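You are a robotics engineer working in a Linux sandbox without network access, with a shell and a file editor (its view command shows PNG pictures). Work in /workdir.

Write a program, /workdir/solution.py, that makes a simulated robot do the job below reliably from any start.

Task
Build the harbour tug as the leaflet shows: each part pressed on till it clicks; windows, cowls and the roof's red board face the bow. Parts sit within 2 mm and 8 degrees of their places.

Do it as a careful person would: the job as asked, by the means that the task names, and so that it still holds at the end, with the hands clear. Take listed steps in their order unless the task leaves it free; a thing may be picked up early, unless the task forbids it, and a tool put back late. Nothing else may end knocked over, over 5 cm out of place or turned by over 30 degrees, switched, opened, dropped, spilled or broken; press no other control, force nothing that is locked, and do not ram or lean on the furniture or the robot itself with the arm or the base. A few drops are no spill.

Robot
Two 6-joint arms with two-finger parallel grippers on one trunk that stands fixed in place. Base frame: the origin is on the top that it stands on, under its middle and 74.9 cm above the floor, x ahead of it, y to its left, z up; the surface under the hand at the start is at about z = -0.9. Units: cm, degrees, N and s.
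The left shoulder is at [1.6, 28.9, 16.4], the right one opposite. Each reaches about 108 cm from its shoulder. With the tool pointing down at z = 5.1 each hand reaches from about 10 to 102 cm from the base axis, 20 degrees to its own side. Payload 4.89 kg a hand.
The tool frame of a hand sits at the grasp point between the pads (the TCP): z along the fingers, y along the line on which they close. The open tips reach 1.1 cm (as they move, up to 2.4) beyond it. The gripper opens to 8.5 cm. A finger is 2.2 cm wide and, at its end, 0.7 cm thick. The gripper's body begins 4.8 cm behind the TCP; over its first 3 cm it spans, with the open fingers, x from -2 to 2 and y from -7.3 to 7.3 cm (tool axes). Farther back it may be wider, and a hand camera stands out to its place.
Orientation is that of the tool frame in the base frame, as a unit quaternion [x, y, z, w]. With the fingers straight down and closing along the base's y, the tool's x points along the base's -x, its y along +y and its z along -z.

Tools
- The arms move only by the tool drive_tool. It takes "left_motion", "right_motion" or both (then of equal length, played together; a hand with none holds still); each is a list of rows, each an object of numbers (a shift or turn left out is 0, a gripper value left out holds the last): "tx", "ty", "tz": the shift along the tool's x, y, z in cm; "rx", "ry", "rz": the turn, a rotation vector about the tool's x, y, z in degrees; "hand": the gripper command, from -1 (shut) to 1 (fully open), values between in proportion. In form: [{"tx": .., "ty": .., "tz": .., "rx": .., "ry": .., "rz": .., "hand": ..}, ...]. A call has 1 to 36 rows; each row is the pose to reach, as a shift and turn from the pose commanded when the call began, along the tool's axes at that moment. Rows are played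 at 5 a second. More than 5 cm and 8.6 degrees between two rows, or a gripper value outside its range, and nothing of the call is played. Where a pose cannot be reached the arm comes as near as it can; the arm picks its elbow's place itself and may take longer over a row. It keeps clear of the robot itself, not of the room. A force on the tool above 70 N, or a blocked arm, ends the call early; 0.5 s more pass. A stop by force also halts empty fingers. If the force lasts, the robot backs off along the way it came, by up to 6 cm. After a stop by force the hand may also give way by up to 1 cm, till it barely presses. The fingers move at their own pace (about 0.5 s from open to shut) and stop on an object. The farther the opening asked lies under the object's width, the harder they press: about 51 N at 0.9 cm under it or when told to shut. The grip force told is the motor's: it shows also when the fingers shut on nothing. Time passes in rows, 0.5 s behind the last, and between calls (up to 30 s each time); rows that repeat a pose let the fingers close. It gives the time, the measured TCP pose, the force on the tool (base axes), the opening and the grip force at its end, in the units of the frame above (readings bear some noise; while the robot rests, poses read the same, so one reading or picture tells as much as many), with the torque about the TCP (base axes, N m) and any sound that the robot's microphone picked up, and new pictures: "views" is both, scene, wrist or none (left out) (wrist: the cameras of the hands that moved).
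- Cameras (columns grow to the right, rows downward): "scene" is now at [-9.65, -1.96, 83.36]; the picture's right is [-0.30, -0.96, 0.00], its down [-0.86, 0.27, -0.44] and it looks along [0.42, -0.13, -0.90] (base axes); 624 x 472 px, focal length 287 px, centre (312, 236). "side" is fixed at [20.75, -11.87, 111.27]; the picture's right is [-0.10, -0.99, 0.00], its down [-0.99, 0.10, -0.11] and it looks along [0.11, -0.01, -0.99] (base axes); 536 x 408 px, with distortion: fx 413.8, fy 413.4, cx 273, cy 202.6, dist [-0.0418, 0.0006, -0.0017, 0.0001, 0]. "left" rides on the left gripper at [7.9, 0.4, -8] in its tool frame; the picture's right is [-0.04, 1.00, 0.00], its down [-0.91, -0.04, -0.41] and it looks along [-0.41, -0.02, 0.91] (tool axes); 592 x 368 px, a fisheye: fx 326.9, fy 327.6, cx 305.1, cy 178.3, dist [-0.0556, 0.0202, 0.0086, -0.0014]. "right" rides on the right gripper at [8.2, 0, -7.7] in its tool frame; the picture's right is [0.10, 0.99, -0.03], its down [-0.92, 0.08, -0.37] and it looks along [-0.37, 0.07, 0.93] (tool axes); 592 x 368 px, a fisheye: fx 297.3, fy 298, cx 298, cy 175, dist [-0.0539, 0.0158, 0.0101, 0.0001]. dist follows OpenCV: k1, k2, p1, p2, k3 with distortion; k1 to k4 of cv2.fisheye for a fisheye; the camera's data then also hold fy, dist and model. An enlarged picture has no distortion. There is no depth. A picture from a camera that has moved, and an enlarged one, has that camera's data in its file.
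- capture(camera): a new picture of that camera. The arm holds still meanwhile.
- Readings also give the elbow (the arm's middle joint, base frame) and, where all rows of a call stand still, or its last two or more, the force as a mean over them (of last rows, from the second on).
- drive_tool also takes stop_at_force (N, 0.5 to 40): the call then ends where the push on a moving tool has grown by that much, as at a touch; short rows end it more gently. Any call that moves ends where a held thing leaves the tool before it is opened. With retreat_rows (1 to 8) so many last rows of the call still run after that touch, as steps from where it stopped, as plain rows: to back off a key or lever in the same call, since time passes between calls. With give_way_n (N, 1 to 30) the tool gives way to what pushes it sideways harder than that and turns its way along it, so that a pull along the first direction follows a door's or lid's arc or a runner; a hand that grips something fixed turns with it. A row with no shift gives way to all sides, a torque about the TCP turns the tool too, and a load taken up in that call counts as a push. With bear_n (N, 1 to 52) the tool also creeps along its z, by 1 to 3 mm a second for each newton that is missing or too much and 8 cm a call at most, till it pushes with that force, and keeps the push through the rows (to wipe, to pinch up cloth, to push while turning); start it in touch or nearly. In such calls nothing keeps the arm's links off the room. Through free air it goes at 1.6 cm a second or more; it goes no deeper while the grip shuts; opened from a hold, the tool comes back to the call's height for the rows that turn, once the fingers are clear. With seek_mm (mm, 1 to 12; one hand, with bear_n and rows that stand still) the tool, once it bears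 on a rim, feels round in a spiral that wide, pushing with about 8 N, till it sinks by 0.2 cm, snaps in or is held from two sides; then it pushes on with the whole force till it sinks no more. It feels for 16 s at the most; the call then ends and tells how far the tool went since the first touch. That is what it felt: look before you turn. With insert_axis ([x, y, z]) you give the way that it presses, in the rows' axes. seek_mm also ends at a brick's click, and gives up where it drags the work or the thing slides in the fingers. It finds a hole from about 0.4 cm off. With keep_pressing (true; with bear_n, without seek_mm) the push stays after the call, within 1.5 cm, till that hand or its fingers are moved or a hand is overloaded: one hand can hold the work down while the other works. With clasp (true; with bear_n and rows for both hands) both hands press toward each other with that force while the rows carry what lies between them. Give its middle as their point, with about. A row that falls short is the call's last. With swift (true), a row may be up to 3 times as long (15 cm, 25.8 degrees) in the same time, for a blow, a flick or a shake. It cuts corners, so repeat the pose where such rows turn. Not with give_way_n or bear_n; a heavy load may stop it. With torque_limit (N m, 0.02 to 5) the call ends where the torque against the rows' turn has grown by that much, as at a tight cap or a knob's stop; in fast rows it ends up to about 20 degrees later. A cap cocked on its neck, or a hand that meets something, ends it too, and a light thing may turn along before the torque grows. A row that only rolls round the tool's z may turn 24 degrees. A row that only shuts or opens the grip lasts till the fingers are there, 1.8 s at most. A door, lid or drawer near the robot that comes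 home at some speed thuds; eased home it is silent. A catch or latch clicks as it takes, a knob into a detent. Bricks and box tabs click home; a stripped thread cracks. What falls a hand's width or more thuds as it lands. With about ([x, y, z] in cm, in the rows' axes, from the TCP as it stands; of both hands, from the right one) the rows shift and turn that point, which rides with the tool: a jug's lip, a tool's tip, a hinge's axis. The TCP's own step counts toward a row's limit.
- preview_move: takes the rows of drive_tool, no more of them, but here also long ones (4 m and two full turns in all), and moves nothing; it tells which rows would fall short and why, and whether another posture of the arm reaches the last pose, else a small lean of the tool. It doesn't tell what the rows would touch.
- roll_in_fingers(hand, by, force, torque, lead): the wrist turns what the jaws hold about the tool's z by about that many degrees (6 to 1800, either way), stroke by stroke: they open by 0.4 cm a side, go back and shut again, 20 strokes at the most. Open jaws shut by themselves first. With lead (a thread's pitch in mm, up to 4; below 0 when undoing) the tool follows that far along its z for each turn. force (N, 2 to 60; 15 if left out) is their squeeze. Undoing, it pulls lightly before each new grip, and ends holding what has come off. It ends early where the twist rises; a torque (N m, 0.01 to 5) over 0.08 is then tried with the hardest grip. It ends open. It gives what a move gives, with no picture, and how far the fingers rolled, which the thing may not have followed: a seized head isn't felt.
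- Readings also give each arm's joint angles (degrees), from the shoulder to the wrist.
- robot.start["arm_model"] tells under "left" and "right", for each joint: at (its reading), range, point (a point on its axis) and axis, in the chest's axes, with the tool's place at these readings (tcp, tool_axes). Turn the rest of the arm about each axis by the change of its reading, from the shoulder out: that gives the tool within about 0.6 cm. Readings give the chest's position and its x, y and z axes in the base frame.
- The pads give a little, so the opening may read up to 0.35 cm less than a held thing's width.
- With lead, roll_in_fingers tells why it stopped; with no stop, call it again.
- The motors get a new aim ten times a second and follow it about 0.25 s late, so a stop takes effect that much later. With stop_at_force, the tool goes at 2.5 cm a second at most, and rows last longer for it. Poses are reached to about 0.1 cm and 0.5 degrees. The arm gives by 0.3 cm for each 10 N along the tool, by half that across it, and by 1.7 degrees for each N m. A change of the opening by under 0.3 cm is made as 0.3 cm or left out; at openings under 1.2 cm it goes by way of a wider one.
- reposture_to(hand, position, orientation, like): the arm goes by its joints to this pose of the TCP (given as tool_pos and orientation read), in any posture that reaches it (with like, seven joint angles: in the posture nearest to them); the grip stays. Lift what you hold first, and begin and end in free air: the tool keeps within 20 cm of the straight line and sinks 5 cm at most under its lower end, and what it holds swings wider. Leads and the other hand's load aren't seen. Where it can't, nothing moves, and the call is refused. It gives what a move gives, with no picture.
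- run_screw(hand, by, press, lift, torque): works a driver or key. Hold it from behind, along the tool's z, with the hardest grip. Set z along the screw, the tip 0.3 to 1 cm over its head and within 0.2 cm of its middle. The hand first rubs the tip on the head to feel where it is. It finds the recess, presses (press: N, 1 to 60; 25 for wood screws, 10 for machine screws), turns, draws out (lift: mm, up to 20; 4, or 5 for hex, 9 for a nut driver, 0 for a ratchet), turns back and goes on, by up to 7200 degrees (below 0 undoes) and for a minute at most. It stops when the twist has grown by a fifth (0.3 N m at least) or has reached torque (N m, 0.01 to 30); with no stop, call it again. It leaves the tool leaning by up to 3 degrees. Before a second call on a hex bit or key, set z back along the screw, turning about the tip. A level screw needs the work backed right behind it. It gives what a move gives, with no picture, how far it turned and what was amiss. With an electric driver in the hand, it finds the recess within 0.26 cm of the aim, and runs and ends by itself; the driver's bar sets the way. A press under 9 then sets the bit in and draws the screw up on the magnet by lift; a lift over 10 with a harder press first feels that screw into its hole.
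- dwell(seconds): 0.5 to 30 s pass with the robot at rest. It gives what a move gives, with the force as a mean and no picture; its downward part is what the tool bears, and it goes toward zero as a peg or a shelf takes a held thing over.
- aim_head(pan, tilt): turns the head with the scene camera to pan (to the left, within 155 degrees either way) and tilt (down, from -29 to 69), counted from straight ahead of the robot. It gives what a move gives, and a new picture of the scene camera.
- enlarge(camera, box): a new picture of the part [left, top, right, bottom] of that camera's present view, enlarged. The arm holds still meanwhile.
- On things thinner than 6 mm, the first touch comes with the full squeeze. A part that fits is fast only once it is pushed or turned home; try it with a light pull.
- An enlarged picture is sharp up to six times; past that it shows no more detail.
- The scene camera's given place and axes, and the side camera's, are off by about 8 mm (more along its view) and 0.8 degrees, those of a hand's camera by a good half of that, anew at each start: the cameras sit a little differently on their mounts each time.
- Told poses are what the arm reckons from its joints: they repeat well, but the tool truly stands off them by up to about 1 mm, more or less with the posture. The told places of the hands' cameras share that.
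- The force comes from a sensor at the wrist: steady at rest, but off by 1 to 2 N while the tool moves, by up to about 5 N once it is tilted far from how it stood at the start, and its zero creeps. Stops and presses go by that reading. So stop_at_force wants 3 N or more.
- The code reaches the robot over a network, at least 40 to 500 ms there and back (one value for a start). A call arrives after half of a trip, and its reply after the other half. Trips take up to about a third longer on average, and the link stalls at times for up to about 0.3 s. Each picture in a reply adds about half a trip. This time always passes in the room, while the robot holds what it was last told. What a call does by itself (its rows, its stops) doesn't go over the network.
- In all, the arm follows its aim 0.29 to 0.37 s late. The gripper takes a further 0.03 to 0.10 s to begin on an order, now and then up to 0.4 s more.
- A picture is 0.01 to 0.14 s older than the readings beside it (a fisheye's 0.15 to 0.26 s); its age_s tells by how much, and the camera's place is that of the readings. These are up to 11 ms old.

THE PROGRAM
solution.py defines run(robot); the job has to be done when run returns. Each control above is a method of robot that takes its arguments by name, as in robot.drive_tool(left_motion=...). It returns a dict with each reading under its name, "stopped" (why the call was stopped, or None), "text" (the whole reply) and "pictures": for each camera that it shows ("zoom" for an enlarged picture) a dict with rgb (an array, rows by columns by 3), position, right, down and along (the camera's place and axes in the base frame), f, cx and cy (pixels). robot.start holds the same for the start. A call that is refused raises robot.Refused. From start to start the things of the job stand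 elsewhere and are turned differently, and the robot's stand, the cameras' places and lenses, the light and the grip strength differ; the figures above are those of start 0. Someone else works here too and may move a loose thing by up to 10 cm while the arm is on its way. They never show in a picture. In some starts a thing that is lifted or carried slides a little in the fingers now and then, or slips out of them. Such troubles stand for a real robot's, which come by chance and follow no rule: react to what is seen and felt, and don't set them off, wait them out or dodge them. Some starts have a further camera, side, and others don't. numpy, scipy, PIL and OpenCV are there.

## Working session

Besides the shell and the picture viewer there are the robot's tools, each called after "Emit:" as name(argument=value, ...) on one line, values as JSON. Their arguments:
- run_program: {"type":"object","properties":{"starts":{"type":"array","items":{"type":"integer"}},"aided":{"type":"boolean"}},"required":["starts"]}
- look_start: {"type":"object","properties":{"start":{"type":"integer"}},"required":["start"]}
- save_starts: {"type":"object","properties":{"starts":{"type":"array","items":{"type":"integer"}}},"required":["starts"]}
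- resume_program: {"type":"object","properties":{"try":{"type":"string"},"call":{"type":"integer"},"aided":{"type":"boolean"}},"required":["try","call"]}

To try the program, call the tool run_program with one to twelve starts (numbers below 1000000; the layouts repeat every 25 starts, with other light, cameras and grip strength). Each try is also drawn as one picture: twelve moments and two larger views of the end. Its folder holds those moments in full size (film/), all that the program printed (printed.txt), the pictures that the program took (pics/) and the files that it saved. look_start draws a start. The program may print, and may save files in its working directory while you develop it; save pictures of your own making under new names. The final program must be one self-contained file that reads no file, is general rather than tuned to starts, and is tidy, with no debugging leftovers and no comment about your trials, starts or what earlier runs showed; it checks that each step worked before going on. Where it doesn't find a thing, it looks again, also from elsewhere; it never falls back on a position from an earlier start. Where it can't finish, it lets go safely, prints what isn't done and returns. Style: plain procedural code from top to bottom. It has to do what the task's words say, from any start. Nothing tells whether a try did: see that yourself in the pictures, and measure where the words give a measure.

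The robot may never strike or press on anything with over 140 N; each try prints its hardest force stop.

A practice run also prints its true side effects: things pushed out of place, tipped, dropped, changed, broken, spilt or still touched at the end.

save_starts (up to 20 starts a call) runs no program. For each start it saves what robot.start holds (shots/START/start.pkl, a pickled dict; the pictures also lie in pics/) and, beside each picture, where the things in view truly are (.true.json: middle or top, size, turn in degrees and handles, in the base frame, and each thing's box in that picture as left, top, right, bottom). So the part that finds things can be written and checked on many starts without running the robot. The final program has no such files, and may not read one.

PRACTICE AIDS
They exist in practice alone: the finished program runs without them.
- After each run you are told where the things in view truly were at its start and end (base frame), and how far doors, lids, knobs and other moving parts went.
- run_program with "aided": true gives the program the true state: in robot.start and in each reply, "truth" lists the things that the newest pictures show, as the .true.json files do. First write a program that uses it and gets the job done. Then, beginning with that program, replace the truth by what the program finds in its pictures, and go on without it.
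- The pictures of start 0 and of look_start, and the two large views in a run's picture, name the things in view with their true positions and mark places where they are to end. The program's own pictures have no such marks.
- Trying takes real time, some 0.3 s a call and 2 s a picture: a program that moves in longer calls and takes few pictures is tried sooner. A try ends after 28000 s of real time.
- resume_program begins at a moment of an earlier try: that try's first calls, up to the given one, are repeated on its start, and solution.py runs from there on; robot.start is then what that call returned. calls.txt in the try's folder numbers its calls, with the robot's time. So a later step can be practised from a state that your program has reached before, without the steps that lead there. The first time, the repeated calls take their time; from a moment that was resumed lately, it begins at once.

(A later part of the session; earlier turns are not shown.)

```bash
cd /workdir && cat src/j_colour.py src/k_find.py
```

```text
# ---------------------------------------------------------------- colours, and the bench

# Colours as tints, taken against the grey of the pegs: red against green, blue against green, and brightness.
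# The last two figures are how much hue and brightness scatter.
TINTS = {
    'table': (-.115, -.07, -.4, .035, .22), 'wood': (.13, -.22, -.1, .03, .22), 'plate': (-.02, .04, -.7, .025, .35),
    'deck': (.12, -.31, -.33, .03, .33), 'water': (-.14, .055, -.24, .04, .28), 'peg': (0, -.01, -.1, .025, .26),
    'black': (.01, 0, -1.15, .035, .36), 'slate': (-.035, .03, -.45, .025, .3),
    'white': (.03, -.05, .19, .03, .25), 'red': (.51, -.06, -.55, .045, .33), 'green': (-.17, -.17, -.8, .055, .32),
    'lime': (-.41, -.3, -.6, .045, .28), 'rope': (.1, -.27, -.25, .03, .33), 'brown': (.26, -.22, -.75, .04, .32),
    'orange': (.35, -.35, -.24, .045, .3), 'teak': (.28, -.2, -.6, .055, .3), 'glass': (.1, -.06, -1.2, .12, .36),
    'yellow': (.16, -.47, -.2, .03, .3), 'brass': (.16, -.45, -.6, .04, .37), 'amber': (.33, -.44, -.5, .045, .33)}
COLOURS = list(TINTS)
HIDDEN = len(COLOURS)
SRGB_TOE, MAP_STEP = 14., .2
MAP_POINTS = np.stack(np.meshgrid(np.arange(-30, 42, MAP_STEP), np.arange(-60, 72, MAP_STEP), [0.]), -1)[:, :, 0]


def tint(rgb, hand):
    is_clipped, rgb = rgb > 245, np.float32(1.08 * (rgb + SRGB_TOE) / (world.grey[hand] + SRGB_TOE))
    rgb = np.where(is_clipped, rgb.max(-1, keepdims=True), rgb)
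    hue = np.log(rgb[..., ::2] / rgb[..., 1:2])
    return np.concatenate([hue / np.sqrt(1 + 2 * np.square(hue).sum(-1, keepdims=True)), np.log(rgb.mean(-1, keepdims=True).clip(0, 1.4))], -1)


def likeness(tints, colour):
    """How well tints match a colour, from 0 to 1. Strong colours scatter more, most of all in hue."""
    (a, b), strength = unit(colour[:2]), norm(colour[:2])
    axes = np.array([(a, b, 0), (-b, a, 0), Z]).T / (colour[3] + .06 * strength, colour[3] + .3 * strength ** 2, colour[4])
    distance = np.square((tints - np.float32(colour[:3])) @ np.float32(axes)).sum(-1)
    return 1 / (1 + np.square(distance / 8))


def typical_tint(tints, colour):
    """A surface's colour as these samples show it; known so, it scatters less."""
    alike = tints[likeness(tints, colour) > .3]
    if len(alike) < 200:
        return colour
    r, b, g = np.median(alike, axis=0)
    return r, b, g - .08, .016, colour[4]


def peg_grey(views):
    tops = carry(world.hull, world.peg_model.skin[world.peg_model.normal[:, 2] > .99])
    samples = []
    for view in views:
        at = pixels(view, tops)
        samples.append(sample(view.rgb, at[None])[0][((at > 0) & (at < len(view.rgb))).all(1)])
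    return np.median(np.vstack(samples), axis=0)


def paint(image, view, points, value):
    """Fills the outline of a convex solid in a picture."""
    local = carry(inv(view.pose), points)
    if (local[:, 2] > 3).any():
        at = to_pixels(view, local[local[:, 2] > 3])
        cv2.fillConvexPoly(image, cv2.convexHull(at.clip(-3e4, 3e4).round().astype(np.int32)), value)


def disc(diameter):
    return cv2.getStructuringElement(cv2.MORPH_ELLIPSE, (int(diameter) | 1,) * 2)


def robot_mask(view):
    mask = np.zeros(view.rgb.shape[:2], np.uint8)
    for corners in carry(np.concatenate([view.tool @ finger_boxes(view.opening, view.opening), TRUNK]), CORNERS):
        paint(mask, view, corners, 1)
    for hand, q in view.joints.items():
        for middle, radius in zip(ball_middles(hand, link_frames(hand, q)), BALLS[:, 4]):
            if spot(inv(view.pose), middle)[2] > radius + 4:
                paint(mask, view, middle + radius * DIRECTIONS, 1)
    return mask


def survey_map(views, height):
    """The tints in the views, laid on a level plane: a stack of maps with the bench's x along the columns."""
    maps = []
    for view in views:
        at = pixels(view, carry(world.bench, MAP_POINTS + height * Z))
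        seen = ((at > 0) & (at < len(view.rgb) - 1)).all(-1) & (sample(robot_mask(view), at) == 0)
        tints = tint(sample(cv2.GaussianBlur(view.rgb, (0, 0), 1.5), at), view.hand)
        maps.append(np.where(seen[..., None], tints, np.nan).astype(np.float32))
    return np.array(maps)


def best_rectangle(evidence, low, high):
    """The frame and the corners of the slightly turned rectangle that holds the most evidence; low to high is surely inside."""
    best = (-np.inf,)
    core = ((np.array([low, high]) - MAP_POINTS[0, 0, :2]) / MAP_STEP).astype(int)
    for yaw in np.arange(-8, 8, .2):
        turned_map = sample(np.nan_to_num(evidence), (carry(turn(Z, yaw), MAP_POINTS) - MAP_POINTS[0, 0]) / MAP_STEP)
        sums = turned_map[core[0, 1]:core[1, 1]].sum(0).cumsum(), turned_map[:, core[0, 0]:core[1, 0]].sum(1).cumsum()
        ends = 1 + np.array([(s[:a].argmin(), b + s[b:].argmax()) for s, a, b in zip(sums, *core)]).T
        total = turned_map[ends[0, 1]:ends[1, 1], ends[0, 0]:ends[1, 0]].sum()
        if total > best[0]:
            best = total, world.bench @ turn(Z, yaw), *(MAP_POINTS[0, 0, :2] + (ends - .5) * MAP_STEP)
    return best[1:]


def map_bench(views):
    """Finds the board, the leaflet and any other large thing on the table."""
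    top = -DECK_HEIGHT * world.scale
    table, shown = top - BOARD_HEIGHT, {}
    for name, height in (('wood', top), ('table', table)):
        maps = survey_map(views, height)
        world.tints[name] = typical_tint(maps[:, ::4, ::4].reshape(-1, 3), TINTS[name])
        shown[name] = likeness(maps, (*world.tints[name][:3], .025, .3))
    points = carry(world.bench, MAP_POINTS + table * Z)
    in_open = point_gaps(points, world.hull @ world.hull_boxes[[-len(HULL_PEGS) - 1]])[..., 0] > 3
    frame, low, high = best_rectangle((np.fmin.reduce(shown['wood']) - .4) * in_open, (-4, -34), (16, 34))
    world.board = frame @ box((*low, table), (*high, top))
    bare = np.where(point_gaps(points, world.board[None])[..., 0] < .6, 1, np.fmax.reduce(shown['table']))
    frame, low, high = best_rectangle((.5 - bare) * (np.abs(MAP_POINTS[..., 0] - 24.5) < 5), (26.5, -10), (29, 10))
    leaflet = frame @ leaflet_boxes(np.array([low[0], high[1], table]), np.array([*low, table]))
    bare[point_gaps(points, frame @ box([(*low, -9)], [(60, high[1], 0)]))[..., 0] < 3] = 1
    large = cv2.morphologyEx(np.uint8(bare < .5), cv2.MORPH_OPEN, disc(7 / MAP_STEP))
    clutter = []
    for row in range(0, len(large), 10):
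        columns = np.flatnonzero(np.diff(np.r_[0, large[row:row + 10].mean(0) > .3, 0])).reshape(-1, 2)
        clutter += [box(MAP_POINTS[row, a] + table * Z, MAP_POINTS[row, b - 1] + (0, 10 * MAP_STEP, table + 4)) for a, b in columns]
    world.room.update(board=world.board[None], leaflet=leaflet, clutter=world.bench @ np.reshape(clutter, (-1, 4, 4)))


def outlined(view, scene):
    """Where outlines show on the boat's plain white tops: that is all that gives a white part away there."""
    tops = np.zeros(view.rgb.shape[:2], np.uint16)
    for number, (colour, points) in enumerate(scene):
        paint(tops, view, points, 0)
        paint(tops, view, points[points[:, 2] > points[:, 2].max() - .1], number * (colour == 'white'))
    tops[robot_mask(view) > 0] = 0
    plain = ((tops > 0) & (cv2.morphologyEx(tops, cv2.MORPH_GRADIENT, disc(1.4 * view.density)) == 0))[::2, ::2]
    rise = cv2.morphologyEx(cv2.blur(view.tints[..., 2], (2, 2)), cv2.MORPH_GRADIENT, np.ones((3, 3)))
    ridge = cv2.morphologyEx(rise, cv2.MORPH_TOPHAT, np.ones((5, 5)))
    lines = plain & (ridge > max(.015, 8 * np.median(np.r_[0, ridge[plain]])))
    return cv2.morphologyEx(np.uint8(lines), cv2.MORPH_CLOSE, disc(2 * view.density))


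def read_colours(view):
    """Adds to a view, for each colour, how much each pixel speaks for a loose part of that colour."""
    scene = [('plate', corners) for corners in carry(PLATES, CORNERS)] + [('wood', carry(world.board, CORNERS))]
    scene += [(colour, carry(world.hull, points)) for colour, points in world.hull_model.solids]
    expected = np.zeros(view.rgb.shape[:2], np.uint8)
    for corners in carry(np.concatenate([world.room['leaflet'], world.room['clutter'] @ box((-1, -1, -1), (1, 1, -.5))]), CORNERS):
        paint(expected, view, corners, HIDDEN)
    for colour, points in scene:
        paint(expected, view, points, COLOURS.index(colour))
    expected[robot_mask(view) > 0] = HIDDEN
    expected = expected[::2, ::2]
    view.tints = tint(cv2.GaussianBlur(view.rgb, (0, 0), 1)[::2, ::2], view.hand)
    view.density = view.f / view.pose[2, 3] / 2
    spread = np.ones((2 * int(.25 * view.density) + 1,) * 2, np.uint8)
    view.strange = np.float32(expected != HIDDEN)
    for number in np.unique(expected[expected != HIDDEN]):
        colour, there = world.tints[COLOURS[number]], expected == number
        if COLOURS[number] in ('table', 'wood', 'plate'):
            colour = typical_tint(view.tints[there], colour)
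        view.strange = np.minimum(view.strange, 1 - likeness(view.tints, colour) * cv2.dilate(np.uint8(there), spread))
    view.strange = np.maximum(view.strange, outlined(view, scene))
    alike = np.array([likeness(view.tints, world.tints[name]) for name in COLOURS])
    view.votes = np.pad(alike * (view.strange + .1 * (expected != HIDDEN)) - (1 - alike) * np.where(expected == HIDDEN, .2, .6), ((0, 0), (1, 1), (1, 1)))


# ---------------------------------------------------------------- finding the parts

ALL_TURNS = pose(Rotation.from_quat(RANDOM.normal(size=(6000, 4))).as_matrix(), np.zeros(3))


def resting_poses(model, is_round):
    """The ways in which a shape can lie on a level floor, with its middle over the origin."""
    hull, centre, poses = ConvexHull(model.corners), model.skin.mean(0), []
    faces = np.unique(hull.equations.round(3), axis=0)
    for face in faces[np.argsort(-(faces[:, :3] @ centre + faces[:, 3]))]:
        T = swing(face[:3], -Z)
        corners = carry(T, model.corners - centre)
        foot = ConvexHull(corners[corners[:, 2] < corners[:, 2].min() + .025, :2], qhull_options='QJ')
        known = any(abs(angle(T[2, :3], Z) - angle(U[2, :3], Z)) < 16 if is_round else angle(T[2, :3], U[2, :3]) < 16 for U in poses)
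        if foot.equations[:, 2].max() < .1 * corners[:, 2].min() and not known:
            poses.append(shift(-spot(T, model.middle) * (1, 1, 0) - carry(T, model.corners)[:, 2].min() * Z) @ T)
    return np.array(poses)


def build_kit():
    """Models of the parts at the kit's scale, each with what shows of it from every direction."""
    world.kit = {}
    for kind, (solids, marks, symmetry) in KIT.items():
        model = world.kit[kind] = build_model(solids + marks, world.scale)
        model.colour = np.array([COLOURS.index(solids[0][0] if colour == 'hole' else colour) for colour, _ in model.solids])[model.skin_solid]
        model.rests = resting_poses(model, symmetry == 0)
        weights = np.maximum(DIRECTIONS @ model.normal[:800].T, 0)
        for weight, direction in zip(weights, DIRECTIONS):
            k = np.flatnonzero(weight)
            weight[k] *= cast(model, 200 * direction, model.skin[k] + .01 * model.normal[k]).min(1) > 1
        shares = weights.cumsum(1) / weights.sum(1, keepdims=True)
        model.shown = np.array([np.searchsorted(share, (np.arange(300) * .618034 + .001) % 1) for share in shares])
        model.shown_area = weights.mean(1) * model.area


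def colour_votes(model, T, view, count):
    """For each pose, the mean vote of the pixels that the model would cover, and the area that it would show."""
    local = inv(view.pose) @ T
    side = (np.einsum('nij,ni->nj', local[:, :3, :3], -spot(local, model.middle)) @ DIRECTIONS.T).argmax(1)
    k = model.shown[side, :count]
    at = (to_pixels(view, carry(local, model.skin[k])) / 2 + 1.5).astype(int).clip(0, view.votes.shape[1] - 1)
    return view.votes[model.colour[k], at[..., 1], at[..., 0]].mean(1), model.shown_area[side]


def colour_merit(model, T, views, count=300):
    """For each pose, the area of the pictures that the model would explain."""
    return np.mean([np.multiply(*colour_votes(model, T, view, count)) for view in views], axis=0)


def floor_height(points):
    """The height of what a thing would lie on at each of the points."""
    heights = np.full(len(points), world.board[2, 3] - BOARD_HEIGHT / 2)
    built = [seat.pose @ part_boxes(seat.kind) for seat in world.seats if seat.filled]
    boxes = np.concatenate([world.board[None], world.hull @ np.concatenate([world.hull_boxes, *built])])
    boxes = near_boxes(points, 99 * Z, boxes) if len(points) else boxes
    tops = boxes[:, 2, 3] + np.abs(boxes[:, 2, :3]).sum(1)
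    for into, top in zip(inv(boxes), tops):
        over = np.abs(carry(into, points * (1, 1, 0) + (top - .05) * Z)).max(1) < 1
        heights[over] = np.maximum(heights[over], top)
    return heights


def on_level(view, at, heights):
    """The points at given heights that show at given pixels."""
    rays = np.c_[(at - view.centre) / view.f, np.ones(len(at))] @ view.pose[:3, :3].T
    return view.pose[:3, 3] + rays * ((heights - view.pose[2, 3]) / rays[:, 2])[..., None]


def first_guesses(kind, views, target, radius):
    """Poses, far enough apart, in which a part of this kind would explain something in the views."""
    model, view = world.kit[kind], views[0]
    size = np.ptp(model.corners, axis=0).min()
    step = max(round(.2 * size * view.density), 1)
    votes = cv2.blur(view.votes[np.unique(model.colour), 1:-1, 1:-1].max(0), (step + 1, step + 1))[::step, ::step]
    at = 2. * step * np.argwhere(cv2.morphologyEx(votes, cv2.MORPH_CLOSE, np.ones((5, 5))) > .35)[:, ::-1]
    floors = floor_height(on_level(view, at, world.hull[2, 3] - 3))
    for level in world.hull[2, 3] + np.array([1, 3.7, 7.4]):
        under = floor_height(on_level(view, at, level))
        floors = np.where(np.abs(under + 1 - level) < 1.5, under, floors)
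    points = on_level(view, at, floors + 1)
    near = (apart(points, target) < radius) & (point_gaps(points, world.room['bench']).min(1) > .5) & (points[:, 0] > -5)
    at, floors = at[near], floors[near]
    if len(at) == 0:
        return []
    poses, votes = [], []
    for rest, yaw in product(model.rests, range(0, 360, 10 if model.radius > 3.5 else 20)):
        height = spot(rest, model.middle)[2]
        T = shift(on_level(view, at, floors + height) - height * Z) @ (turn(Z, yaw) @ rest)
        vote = np.multiply(*colour_votes(model, T, view, 20))
        best = np.argsort(-vote)[:100]
        poses.append(T[best])
        votes.append(vote[best])
    T = np.concatenate(poses)[np.argsort(-np.concatenate(votes))[:3000]]
    if len(views) > 1:
        rays = unit(spot(T[:800], model.middle) - view.pose[:3, 3])
        T = np.concatenate([shift(depth * rays) @ T[:800] for depth in (-1, -.5, 0, .5, 1)])
    merit, guesses = colour_merit(model, T, views, 60), []
    while len(guesses) < 6 and merit.max() > .15 * model.shown_area.mean():
        guesses.append(T[merit.argmax()])
        merit[norm(spot(T, model.middle) - spot(guesses[-1], model.middle), axis=1) < size] = 0
    return guesses


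def fit_colours(model, T, views, slack):
    for scale in (1, .7, .5, .3):
        steps = RANDOM.normal(size=(120, 6)) * slack * scale
        steps[0] = 0
        merit = colour_merit(model, nudge(steps, spot(T, model.middle)) @ T, views, 160)
        T = nudge(steps[np.argsort(-merit)[:8]].mean(0), spot(T, model.middle)) @ T
    return T


def judge(kind, T, support, views):
    """A sighting of a part: how well colours and edges bear it out, and how much of the pictures it explains."""
    votes, areas = np.array([colour_votes(world.kit[kind], T[None], view, 300) for view in views])[..., 0].T
    return Record(kind=kind, pose=T, middle=spot(T, world.kit[kind].middle), support=support, votes=votes.mean(),
                  belief=max(votes.mean(), 0) * support, merit=(votes * areas).mean() * support ** 3)


def turned_from(kind, T, U):
    """By how much poses of a part differ in their turn, leaving out turns that make no difference."""
    round_axis = angle(T[..., :3, 0], U[:3, 0])
    round_axis = (0, round_axis, np.minimum(round_axis, 180 - round_axis))[KIT[kind][2]]
    return np.maximum(angle(T[..., :3, 2], U[:3, 2]), round_axis)


def rest_angles(kind, T):
    """By how much a part leans from each of its ways of lying."""
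    ups = world.kit[kind].rests[:, 2, :3]
    return angle(ups, T[2, :3]) if KIT[kind][2] else np.abs(angle(ups, Z) - angle(T[2, :3], Z))


def fit_from(kind, poses, views, slack, count):
    """Fits of a part that begin at those of the given poses that suit the colours best."""
    model, sightings = world.kit[kind], []
    merit = colour_merit(model, poses, views, 120)
    least = max(.4 * merit.max(), 0)
    for _ in range(count):
        if merit.max() <= least:
            break
        T = poses[merit.argmax()]
        merit[turned_from(kind, poses, T) < 22] = 0
        merit[angle(poses[:, 2, :3], T[2, :3]) < 30] *= .85
        T, support = fit_edges(model, fit_colours(model, T, views, slack), views, np.maximum(slack, .04), (.35,))
        if support > .45:
            sightings.append(judge(kind, *fit_edges(model, T, views, np.maximum(slack, .04), (.18,)), views))
    return sightings


def fit_part(kind, T, views):
    """The best fit of a part near a rough pose: at rest on a level floor or, failing that, leaning on something."""
    model, is_close = world.kit[kind], len(views) > 1
    level, free = np.array((.15, .15, .1, .02, .02, .1)), np.array((.2, .2, .3, .12, .12, .12))

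    def worth(sighting):
        corners = carry(sighting.pose, model.corners)
        gap = (corners[:, 2] - floor_height(corners)).min()
        return sighting.merit * np.clip(1.2 - abs(gap), .6, 1) * (1 if rest_angles(kind, sighting.pose).min() < 6 else .85)

    best = judge(kind, fit_colours(model, T, views, free if is_close else level), .01, views)
    rests = np.concatenate(turn(Z, np.arange(0, 360, 6))[:, None] @ model.rests)
    floors = np.unique(floor_height(best.middle + CORNERS).round(2))
    rests = np.concatenate([shift((*best.middle[:2], floor)) @ rests for floor in floors])
    best = max([best] + fit_from(kind, rests, views, level, 7 if is_close else 3), key=worth)
    for turns in np.split(ALL_TURNS, 3) * is_close:
        if best.votes > .3 and best.support < .75:
            turns = shift(best.middle - spot(turns, model.middle) + .3 * RANDOM.normal(size=(len(turns), 3))) @ turns
            best = max([best] + fit_from(kind, turns, views, free, 8), key=worth)
        if .3 < best.support:
            ways = best.pose @ turn(Z, np.arange(0, 360, 90 if KIT[kind][2] == 1 else 360))
            best = max([best] + [judge(kind, *fit_edges(model, way, views, free, (.25, .15)), views) for way in ways], key=worth)
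        if best.support < .4:
            break
    return best


def window_match(T, views):
    """For each of four ways round, how well the dark patches on the wheelhouse's walls match its windows."""
    pattern, dark = np.array([(1, 1, 1), (1, 1, -1), (-1, -1, -1), (-1, 1, 1)]), np.zeros((4, 3))
    patches = np.array([[(2.14, y + dy, z + dz) for dy, dz in product(np.linspace(-.25, .25, 5), repeat=2)]
                        for z, y in product((.7, 1.75), (-1.3, 0, 1.3))]) * world.scale
    for view, k in product(views, range(4)):
        wall = T @ turn(Z, 90 * k)
        facing = wall[:3, 0] @ unit(view.pose[:3, 3] - spot(wall, patches[1, 0]))
        if facing > .25:
            below, pane = np.log(sample(view.rgb, pixels(view, carry(wall, patches)))[..., 0].mean(1) + 3).reshape(2, 3)
            dark[k] += (facing - .2) * np.clip((below - pane - .06) / .12, -1, 1)
    return np.array([(np.roll(pattern, k, 0) * dark).sum() for k in range(4)])


def claim(part, views):
    """Takes the pixels that a part covers out of the votes."""
    for view in views:
        mask = np.zeros(view.rgb.shape[:2], np.uint8)
        for _, points in world.kit[part.kind].solids:
            paint(mask, view, carry(part.pose, points), 1)
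        mask = np.pad(cv2.dilate(mask[::2, ::2], np.ones((3, 3))), 1) > 0
        view.votes[:, mask] = np.minimum(view.votes[:, mask] / 3, 0)


def recognise(views, target, radius):
    """The loose parts that the views show near a target, and hints of more: their colours, without their edges.

    The sighting that explains most goes first.
    """
    kinds = sorted({seat.kind for seat in world.seats if not seat.filled})
    found = []
    for _ in range(2):
        guesses = [Record(kind=kind, pose=T, support=None) for kind in kinds for T in first_guesses(kind, views, target, radius)]
        hints = []
        while guesses:
            sightings = [judge(guess.kind, guess.pose, guess.support or 1.1, views) for guess in guesses]
            k = np.argmax([sighting.merit for sighting in sightings])
            guess, best = guesses.pop(k), sightings[k]
            if guess.support is None and best.votes > .15:
                guesses.append(fit_part(guess.kind, guess.pose, views))
            elif guess.support and best.votes > .25 and best.support > .45:
                found.append(best)
                claim(best, views)
            elif best.votes > .25:
                model = world.kit[best.kind]
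                around = shift(spot(turn(Z, np.arange(0, 360, 45)), 1.5 * model.radius * X)) @ best.pose
                best.votes -= np.maximum(colour_votes(model, around, views[0], 100)[0], 0).mean() * 2
                hints.append(best)
    return found, hints
```

```bash
cd /workdir && cat src/l_stock.py src/m_grasp.py
```

```text
def overlap(a, b):
    return any(point_gaps(p.middle, q.pose @ part_boxes(q.kind)).min() < .35 for p, q in ((a, b), (b, a)))


def forget(part):
    world.loose = [other for other in world.loose if other is not part]
    world.hints = [other for other in world.hints if other is not part]


def is_surplus(part):
    """Whether there are enough better sightings of its kind."""
    better = sum(other.kind == part.kind and other.belief > part.belief for other in world.loose)
    return better >= sum(seat.kind == part.kind and not seat.filled for seat in world.seats)


def is_explained(hint):
    """Whether a hint lies on a part that is known well."""
    return any(point_gaps(hint.middle, part.pose @ part_boxes(part.kind)).min() < .8 for part in world.loose if part.belief > .45)


def review(views, target, radius):
    """Brings the list of loose parts up to date around a target. What several views show counts as checked."""
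    for view in views:
        read_colours(view)
    world.loose = [part for part in world.loose if judge(part.kind, part.pose, 1, views).votes > -.25
                   and (len(views) == 1 or apart(part.middle, target) > radius)]
    for part in world.loose:
        if part.checked or len(views) > 1:
            claim(part, views)
    found, hints = recognise(views, target, radius + 1)
    world.hints = [hint for hint in world.hints if apart(hint.middle, target) > min(radius, 12)] + hints * (len(views) == 1)
    for new in found:
        new.checked = len(views) > 1 and apart(new.middle, target) < radius
        rivals = [part for part in world.loose if overlap(part, new)]
        if all((new.checked, new.merit) > (part.checked, part.merit) for part in rivals):
            world.loose = [part for part in world.loose if not overlap(part, new)] + [new]
    world.loose = [part for part in world.loose if part.belief > .33 or not is_surplus(part)]


def survey(tilt):
    """Looks over the whole bench, tile by tile."""
    tiles = []
    for row, y in enumerate(range(-46, 47, 23)):
        for x in (-20, 3, 26)[::(-1) ** row]:
            target = spot(world.bench, (x, y, -DECK_HEIGHT))
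            if abs(target[1]) > BASE_Y - 10:
                target[0] = max(target[0], BASE_X + 17)
            hand = nearer_hand(target)
            view = look(hand, target, 17.5, 44, tilt) or look(OTHER[hand], target, 17.5, 44, tilt)
            tiles += [(view, target)] if view else []
    if 'board' not in world.room:
        map_bench([view for view, _ in tiles])
    while tiles:
        view, target = tiles.pop()
        review([view], target, 22)


def scan(point):
    """Looks over the bench around a point, from high above."""
    hand = nearer_hand(point)
    view = look(hand, point, 15, 38) or look(OTHER[hand], point, 15, 38)
    if view:
        review([view], point, 18)


def turn_windows(hand, part, views):
    """Looks at the wheelhouse from more sides until it is plain where its windows are."""
    for tilt in (37, 45, 45, 37):
        views += filter(None, [look(hand, part.middle, 6, 21, tilt, views[-3:])])
        match = window_match(part.pose, views)
        if np.diff(np.sort(match))[-1] > .7:
            break
    part.pose = part.pose @ turn(Z, 90 * match.argmax())


def inspect(part, least_support):
    """Looks closely, from two sides, at the place where a part is believed to lie, and gives the parts seen there."""
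    views, size = [], world.kit[part.kind].radius
    for hand, tilt in product(sorted(SIDE, key=lambda hand: hand != nearer_hand(part.middle)), (25, 30)):
        if len(views) < 2:
            views += filter(None, [look(hand, part.middle, size + 3.5, 18 + size, tilt, views)])
    if len(views) < 2:
        forget(part)
        return []
    review(views, part.middle, 3)
    found = [new for new in world.loose if apart(new.middle, part.middle) < 3 and new.support > least_support]
    for new in found:
        if new.kind == 'wheelhouse':
            turn_windows(views[-1].hand, new, views)
    return found


def locate(seat):
    """A loose part for a seat, just inspected. Where there is none, it looks around, and then over the whole bench."""
    home = spot(world.hull, seat.pose[:3, 3])
    for tilt in (25, 13, 37, None):
        for least_support in np.linspace(.58, .48, 7):
            known = [part for part in world.loose if part.kind == seat.kind]
            parts = (known or [part for part in world.loose if not part.checked and is_surplus(part)]
                     or [hint for hint in world.hints if hint.kind == seat.kind and not is_explained(hint)])
            if not parts:
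                break
            part = max(parts, key=lambda part: min(part.belief, .4) - apart(part.middle, home) / 1000 if known else part.votes)
            found = [new for new in inspect(part, least_support) if new.kind == seat.kind]
            if found:
                return min(found, key=lambda new: apart(new.middle, part.middle))
            if known:
                scan(part.middle)
        if tilt:
            survey(tilt)
    raise GiveUp(f'the {seat.kind} is not to be found')


# ---------------------------------------------------------------- choosing grasps
# A grasp is the tool's pose in the part's frame.

HOVER, RELEASE_PLAY, DEAD_END = 4.5, .6, 30


def grip_faces(model, count, axis):
    """Per width at which the jaws can close along an axis, the points at which they touch the part."""
    faces = {}
    for number in np.argsort(-model.bounds[:count, 1, axis]):
        (colour, corners), planes = model.solids[number], np.split(model.planes, model.first_plane[1:])[number]
        corners = corners[corners[:, axis] > corners[:, axis].max() - .005]
        low, high = corners.min(0), corners.max(0)
        points = np.array(list(product(*(np.linspace(a, b, int(min((b - a) / .07, 24)) + 1) for a, b in zip(low, high)))))
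        points = points[(points @ planes[:, :3].T + planes[:, 3]).max(1) < .008]
        span = high[axis] * (1 if axis == 2 else 2)
        if (colour != 'peg' or axis == 2) and np.ptp(points, axis=0).max() > .3 and .54 < span < 6.6:
            width = next((w for w in faces if w - span < .12), span)
            faces[width] = np.vstack([faces.get(width, points[:0]), points])
    return faces


@lru_cache(maxsize=1)
def grasps_for(kind):
    """All grasps that hold a part well, with their widths, their costs, and how far the open hand has to draw back."""
    model, found = world.kit[kind], []
    for axis in (1, 0, 2) if KIT[kind][2] else (1, 2):
        for (width, contact), pitch in product(grip_faces(model, len(KIT[kind][0]), axis).items(), np.arange(0, 360, 7.5)):
            frame = (turn(Z, 90), np.eye(4), shift(width / 2 * Z) @ turn(X, 90))[axis] @ turn(Y, pitch)
            (u, _, v), (su, sy, sv) = carry(inv(frame), contact).T, carry(inv(frame), model.skin).T
            sides = (u.max() + u.min()) / 2 + np.linspace(-1, 1, 15) * (np.ptp(u) / 2 + .8)
            tips = np.arange(v.min() + .3, v.max() + 1.6, .08)
            aside, behind = np.abs(u - sides[:, None]), tips[:, None] - v
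            hold = 0
            for margin in (.45, .05, .22):
                across, along = aside < PAD_HALF - margin, (behind > margin) & (behind < PAD_LENGTH - 1)
                n, mu, mv, square = ((across * w) @ along.T for w in (1., u, v, u * u + v * v))
                mu, mv, square = np.array([mu, mv, square]) / np.maximum(n, 1)
                hold += (n > 1) * (.3 + np.sqrt(np.clip(square - mu * mu - mv * mv, 0, .5))) / 3
            aside, behind, wide = np.abs(su - sides[:, None]), tips[:, None] - sv, np.abs(sy) > width / 2 + .05
            blocked = sum(np.float32((aside < a) & which) @ np.float32(behind > b).T for a, b, which in
                          ((PAD_HALF + .12, -.12, wide), (2.3, PAD_LENGTH - .4, wide), (2.6, 6.6, True), (11, 9, True)))
            i, j = np.nonzero((n > 2) & (blocked == 0))
            G = frame @ shift(np.c_[sides[i], 0 * i, tips[j] - tip_reach(width)])
            lever = apart(carry(frame, np.c_[mu[i, j], 0 * i, mv[i, j]]), 0)
            cost = -3 * hold[i, j] + .3 * lever + .25 * np.abs(mu[i, j] - sides[i]) + .03 * (tips[j] - v.min())
            cost += .03 * width + 2 * (width < 1.12) + 2 * (axis == 2)
            found += [(G @ turn(Z, flip), 0 * cost + width, cost, np.minimum(tips[j] - sv.min(), HOVER) + .7) for flip in (0, 180)]
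    return Record(**dict(zip(('pose', 'width', 'cost', 'depth'), map(np.concatenate, zip(*found)))))


def like_poses(kind, T):
    """The poses in which a part looks and fits just as it does in this one."""
    symmetry = KIT[kind][2]
    if symmetry:
        return T @ turn(Z, np.arange(0, 360, 360 / symmetry))
    rolls = np.arange(0, 360, 15) if abs(T[2, 2]) > .85 else np.array([0, -10, 10, -22, 22])
    return T @ turn(Z, np.degrees(np.arctan2(T[2, 1], T[2, 0])) + rolls)


def tip_drop(up, width):
    """How far the lowest corner of the fingers lies under the grasp point; up is given in the tool's axes."""
    return PAD_HALF * np.abs(up[..., 0]) + (width / 2 + .78) * np.abs(up[..., 1]) - tip_reach(width) * up[..., 2]


def lean_costs(kind, places, floors):
    """For each place and each grasp, the cost of the hand's lean; endless where it would go through the floor."""
    grasps = grasps_for(kind)
    up = np.einsum('vi,nij->vnj', np.float32(places[:, 2]), np.float32(grasps.pose))
    clear = (up[..., 3] - tip_drop(up, np.float32(grasps.width)) > np.reshape(floors, (-1, 1)) + .07) & (up[..., 2] < -.15)
    clear &= up[..., 3] + 10.4 * up[..., 0] - 7 * up[..., 2] > world.board[2, 3]
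    return np.where(clear, 2 * np.square(1 + up[..., 2]) + .8 * np.abs(up[..., 0]) + 2 * np.abs(up[..., 1]), np.inf)


def backed(T, slant, distance):
    """A tool pose drawn back: straight up without slant, along the tool with a slant of 1."""
    return shift(np.asarray(distance)[..., None] * unit((1 - slant) * Z - slant * T[..., :3, 2])) @ T


def stance_costs(hand, kind, places, grasps, play, slants, fixed):
    """The cost of holding a part at each place with the grasp given for it, coming and going at the given slants."""
    T = places @ grasps.pose
    widths, depths = np.broadcast_to(grasps.width, len(T)), np.broadcast_to(grasps.depth, len(T))
    q = joints_for(hand, T)
    limits = np.minimum(q - JOINT_RANGE[:, 0], JOINT_RANGE[:, 1] - q).min(1)
    costs = np.maximum(1 - limits / 15, 0) + ((q[:, 4] - 90) / 75) ** 4 + np.maximum(1 - q[:, 2] / 50, 0)
    costs += sum(1.5 * np.exp(-np.square((T - U) / (.5, .5, .5, 3)).sum((1, 2))) for other, U in world.tried if other == hand)
    costs = np.where(limits > 2, costs, np.inf)
    ways = [T] + [backed(T, slant, share * (depths if slant else HOVER)) for share in (1, .3) for slant in slants]
    room = .7 if places[0, 2, 3] > world.hull[2, 3] - .5 else .35
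    for width, way in product(np.unique(widths), ways):
        k = np.flatnonzero((widths == width) & np.isfinite(costs))
        if len(k):
            along = joints_for(hand, way[k])
            load = np.concatenate([finger_boxes(width, width + play), grown(PALM, .3)])
            gaps = clearance(hand, along, load, fixed, room)
            own = box_gaps(inv(places[k]) @ way[k], finger_boxes(width + play, width + play), part_boxes(kind), .1)
            free = (gaps > .06) & (own > .05) & (np.abs(along - q[k]).max(1) < 30)
            costs[k] += np.where(free, 2 * np.square(room - gaps), np.inf)
    return costs


def try_stances(hand, kind, places, costs, play, slants, fixed, count):
    """Adds the stance's cost to a choice of the cheaper pairs of place and grasp, and rules out all the others."""
    place, grasp = np.nonzero(np.isfinite(costs))
    rank = np.argsort(np.argsort(costs[place, grasp]))
    k = np.argsort((rank + 30) * RANDOM.random(len(rank)))[:4 * count]
    tried = np.full_like(costs, np.inf)
    if len(k):
        k = k[np.isfinite(joints_for(hand, places[place[k]] @ grasps_for(kind).pose[grasp[k]])[:, 0])][:count]
    if len(k):
        place, grasp = place[k], grasp[k]
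        chosen = Record(**{name: values[grasp] for name, values in vars(grasps_for(kind)).items()})
        tried[place, grasp] = costs[place, grasp] + stance_costs(hand, kind, places[place], chosen, play, slants, fixed)
    return tried


def plan_transfer(part, targets, floor, target_costs=0, askew=False):
    """The best way to take a loose part to one of the target poses in one grasp, if there is any.

    With askew, the jaws need not be square to the part, and turn it as they close.
    """
    kind, grasps, fixed = part.kind, grasps_for(part.kind), obstacles(part)
    sources = like_poses(kind, part.pose)[:1 if KIT[kind][2] else None]
    rounds = (1.2, 0, 600), (.55, 0, 2000), (.55, .75, 2000)
    if askew:
        leans = [turn(turn(Z, bearing)[:3, 0], 13) for bearing in range(0, 360, 60)] + [np.eye(4)]
        sources = shift(part.middle) @ np.concatenate(turn(Z, [[0], [-20], [20]]) @ np.array(leans)) @ shift(-part.middle) @ sources[0]
        rounds = (1.8, 0, 2500), (1.8, .75, 2500)
    taking = lean_costs(kind, sources, carry(part.pose, world.kit[kind].corners)[:, 2].min())
    putting = lean_costs(kind, targets, floor) + np.float32(np.reshape(target_costs, (-1, 1)))
    least = putting.min(0)
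    taking += grasps.cost + least
    putting -= np.where(np.isfinite(least), least, 0)
    for play, slant, count in rounds:
        plans = []
        for hand in SIDE:
            take = try_stances(hand, kind, sources, taking, play, [slant], fixed, count)
            put = try_stances(hand, kind, targets, putting + take.min(0), RELEASE_PLAY, [0, 1], fixed, count)
            target, k = np.unravel_index(put.argmin(), put.shape)
            if np.isfinite(put.min()):
                plans.append(Record(hand=hand, source=sources[take[:, k].argmin()], target=targets[target], play=play, slant=slant,
                                    grasp=grasps.pose[k], width=grasps.width[k], depth=grasps.depth[k],
                                    cost=put.min() + .03 * max(5 - SIDE[hand] * part.middle[1], 0)))
        if plans:
            return min(plans, key=lambda plan: plan.cost)
    return None


def seat_poses(seat):
    return like_poses(seat.kind, world.hull @ seat.pose)


def plan_fitting(part, seat):
    return plan_transfer(part, seat_poses(seat), (world.hull @ seat.pose)[2, 3])


def free_spots(kind, near, without):
    """Level places with room around them, the best first."""
    spots = carry(world.bench, np.array(list(product(range(-16, 20, 2), range(-40, 41, 2), [0.]))))
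    ring = carry(turn(Z, np.arange(0, 360, 45)), (world.kit[kind].radius + 1) * X[None])
    floors = floor_height((spots + ring).reshape(-1, 3)).reshape(8, -1)
    spots[:, 2] = floors[0]
    fixed = obstacles(without)
    fixed = fixed[(carry(fixed, CORNERS)[..., 2].max(1) > carry(world.board, CORNERS)[:, 2].max() + .05)]
    room = point_gaps(spots + .5 * Z, np.concatenate([fixed, PLATES, TRUNK])).min(1) - world.kit[kind].radius
    merit = np.where((np.ptp(floors, axis=0) < .01) & (room > 1), np.minimum(room, 7) - .05 * apart(spots, near), -np.inf)
    best = []
    while len(best) < 4 and np.isfinite(merit.max()):
        best.append(spots[merit.argmax()])
        merit[apart(spots, best[-1]) < 12] = -np.inf
    return best


def onward_costs(part, places, floor, seat):
    """For each place, the cost of taking the part from there to its seat."""
    kind, fixed, targets = part.kind, obstacles(part), seat_poses(seat)
    taking = lean_costs(kind, places[:1], floor) + grasps_for(kind).cost
    putting = lean_costs(kind, targets, (world.hull @ seat.pose)[2, 3]) + np.float32(taking)
    costs = []
    for hand in SIDE:
        put = try_stances(hand, kind, targets, putting, RELEASE_PLAY, [0, 1], fixed, 300).min(0)
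        costs.append(try_stances(hand, kind, places, np.tile(put, (len(places), 1)), 1.2, [0], fixed, 300).min(1))
    return np.min(costs, axis=0)


def plan_detour(part, seat, askew):
    """A way to lay a part down elsewhere, so that it can be grasped anew for its seat."""
    model, plans, yaws = world.kit[part.kind], [], turn(Z, np.arange(0, 360, 45))
    rests = [like_poses(part.kind, rest)[0] for rest in model.rests if rest[2, 2] > -.5]
    bottom = np.r_[part.middle[:2], carry(part.pose, model.corners)[:, 2].min()]
    rests.append(shift(Z - bottom) @ like_poses(part.kind, part.pose)[0])
    doubts = .5 * spot(np.array(rests), model.middle)[:, 2:]
    doubts[-1] += 3
    for point in free_spots(part.kind, part.middle, part):
        places = shift(point) @ yaws @ np.array(rests)[:, None]
        costs = np.minimum([onward_costs(part, turns, point[2], seat) for turns in places], DEAD_END) + doubts
        plans += filter(None, [plan_transfer(part, shift(.15 * Z) @ np.concatenate(places), point[2], costs, askew)])
        if plans and plans[-1].cost < DEAD_END / 2:
            break
    return min(plans, key=lambda plan: plan.cost, default=None)


def list_seats():
    """The leaflet's places in the hull's frame, in the order of building."""
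    seats, bases = [], {'hull': None}
    for kind, base, offset in sum(LEAFLET, []):
        under = bases[base].pose if bases[base] else np.eye(4)
        seats.append(Record(kind=kind, pose=under @ shift(np.multiply(offset, world.scale)), filled=False))
        bases[kind] = seats[-1]
    return seats
```

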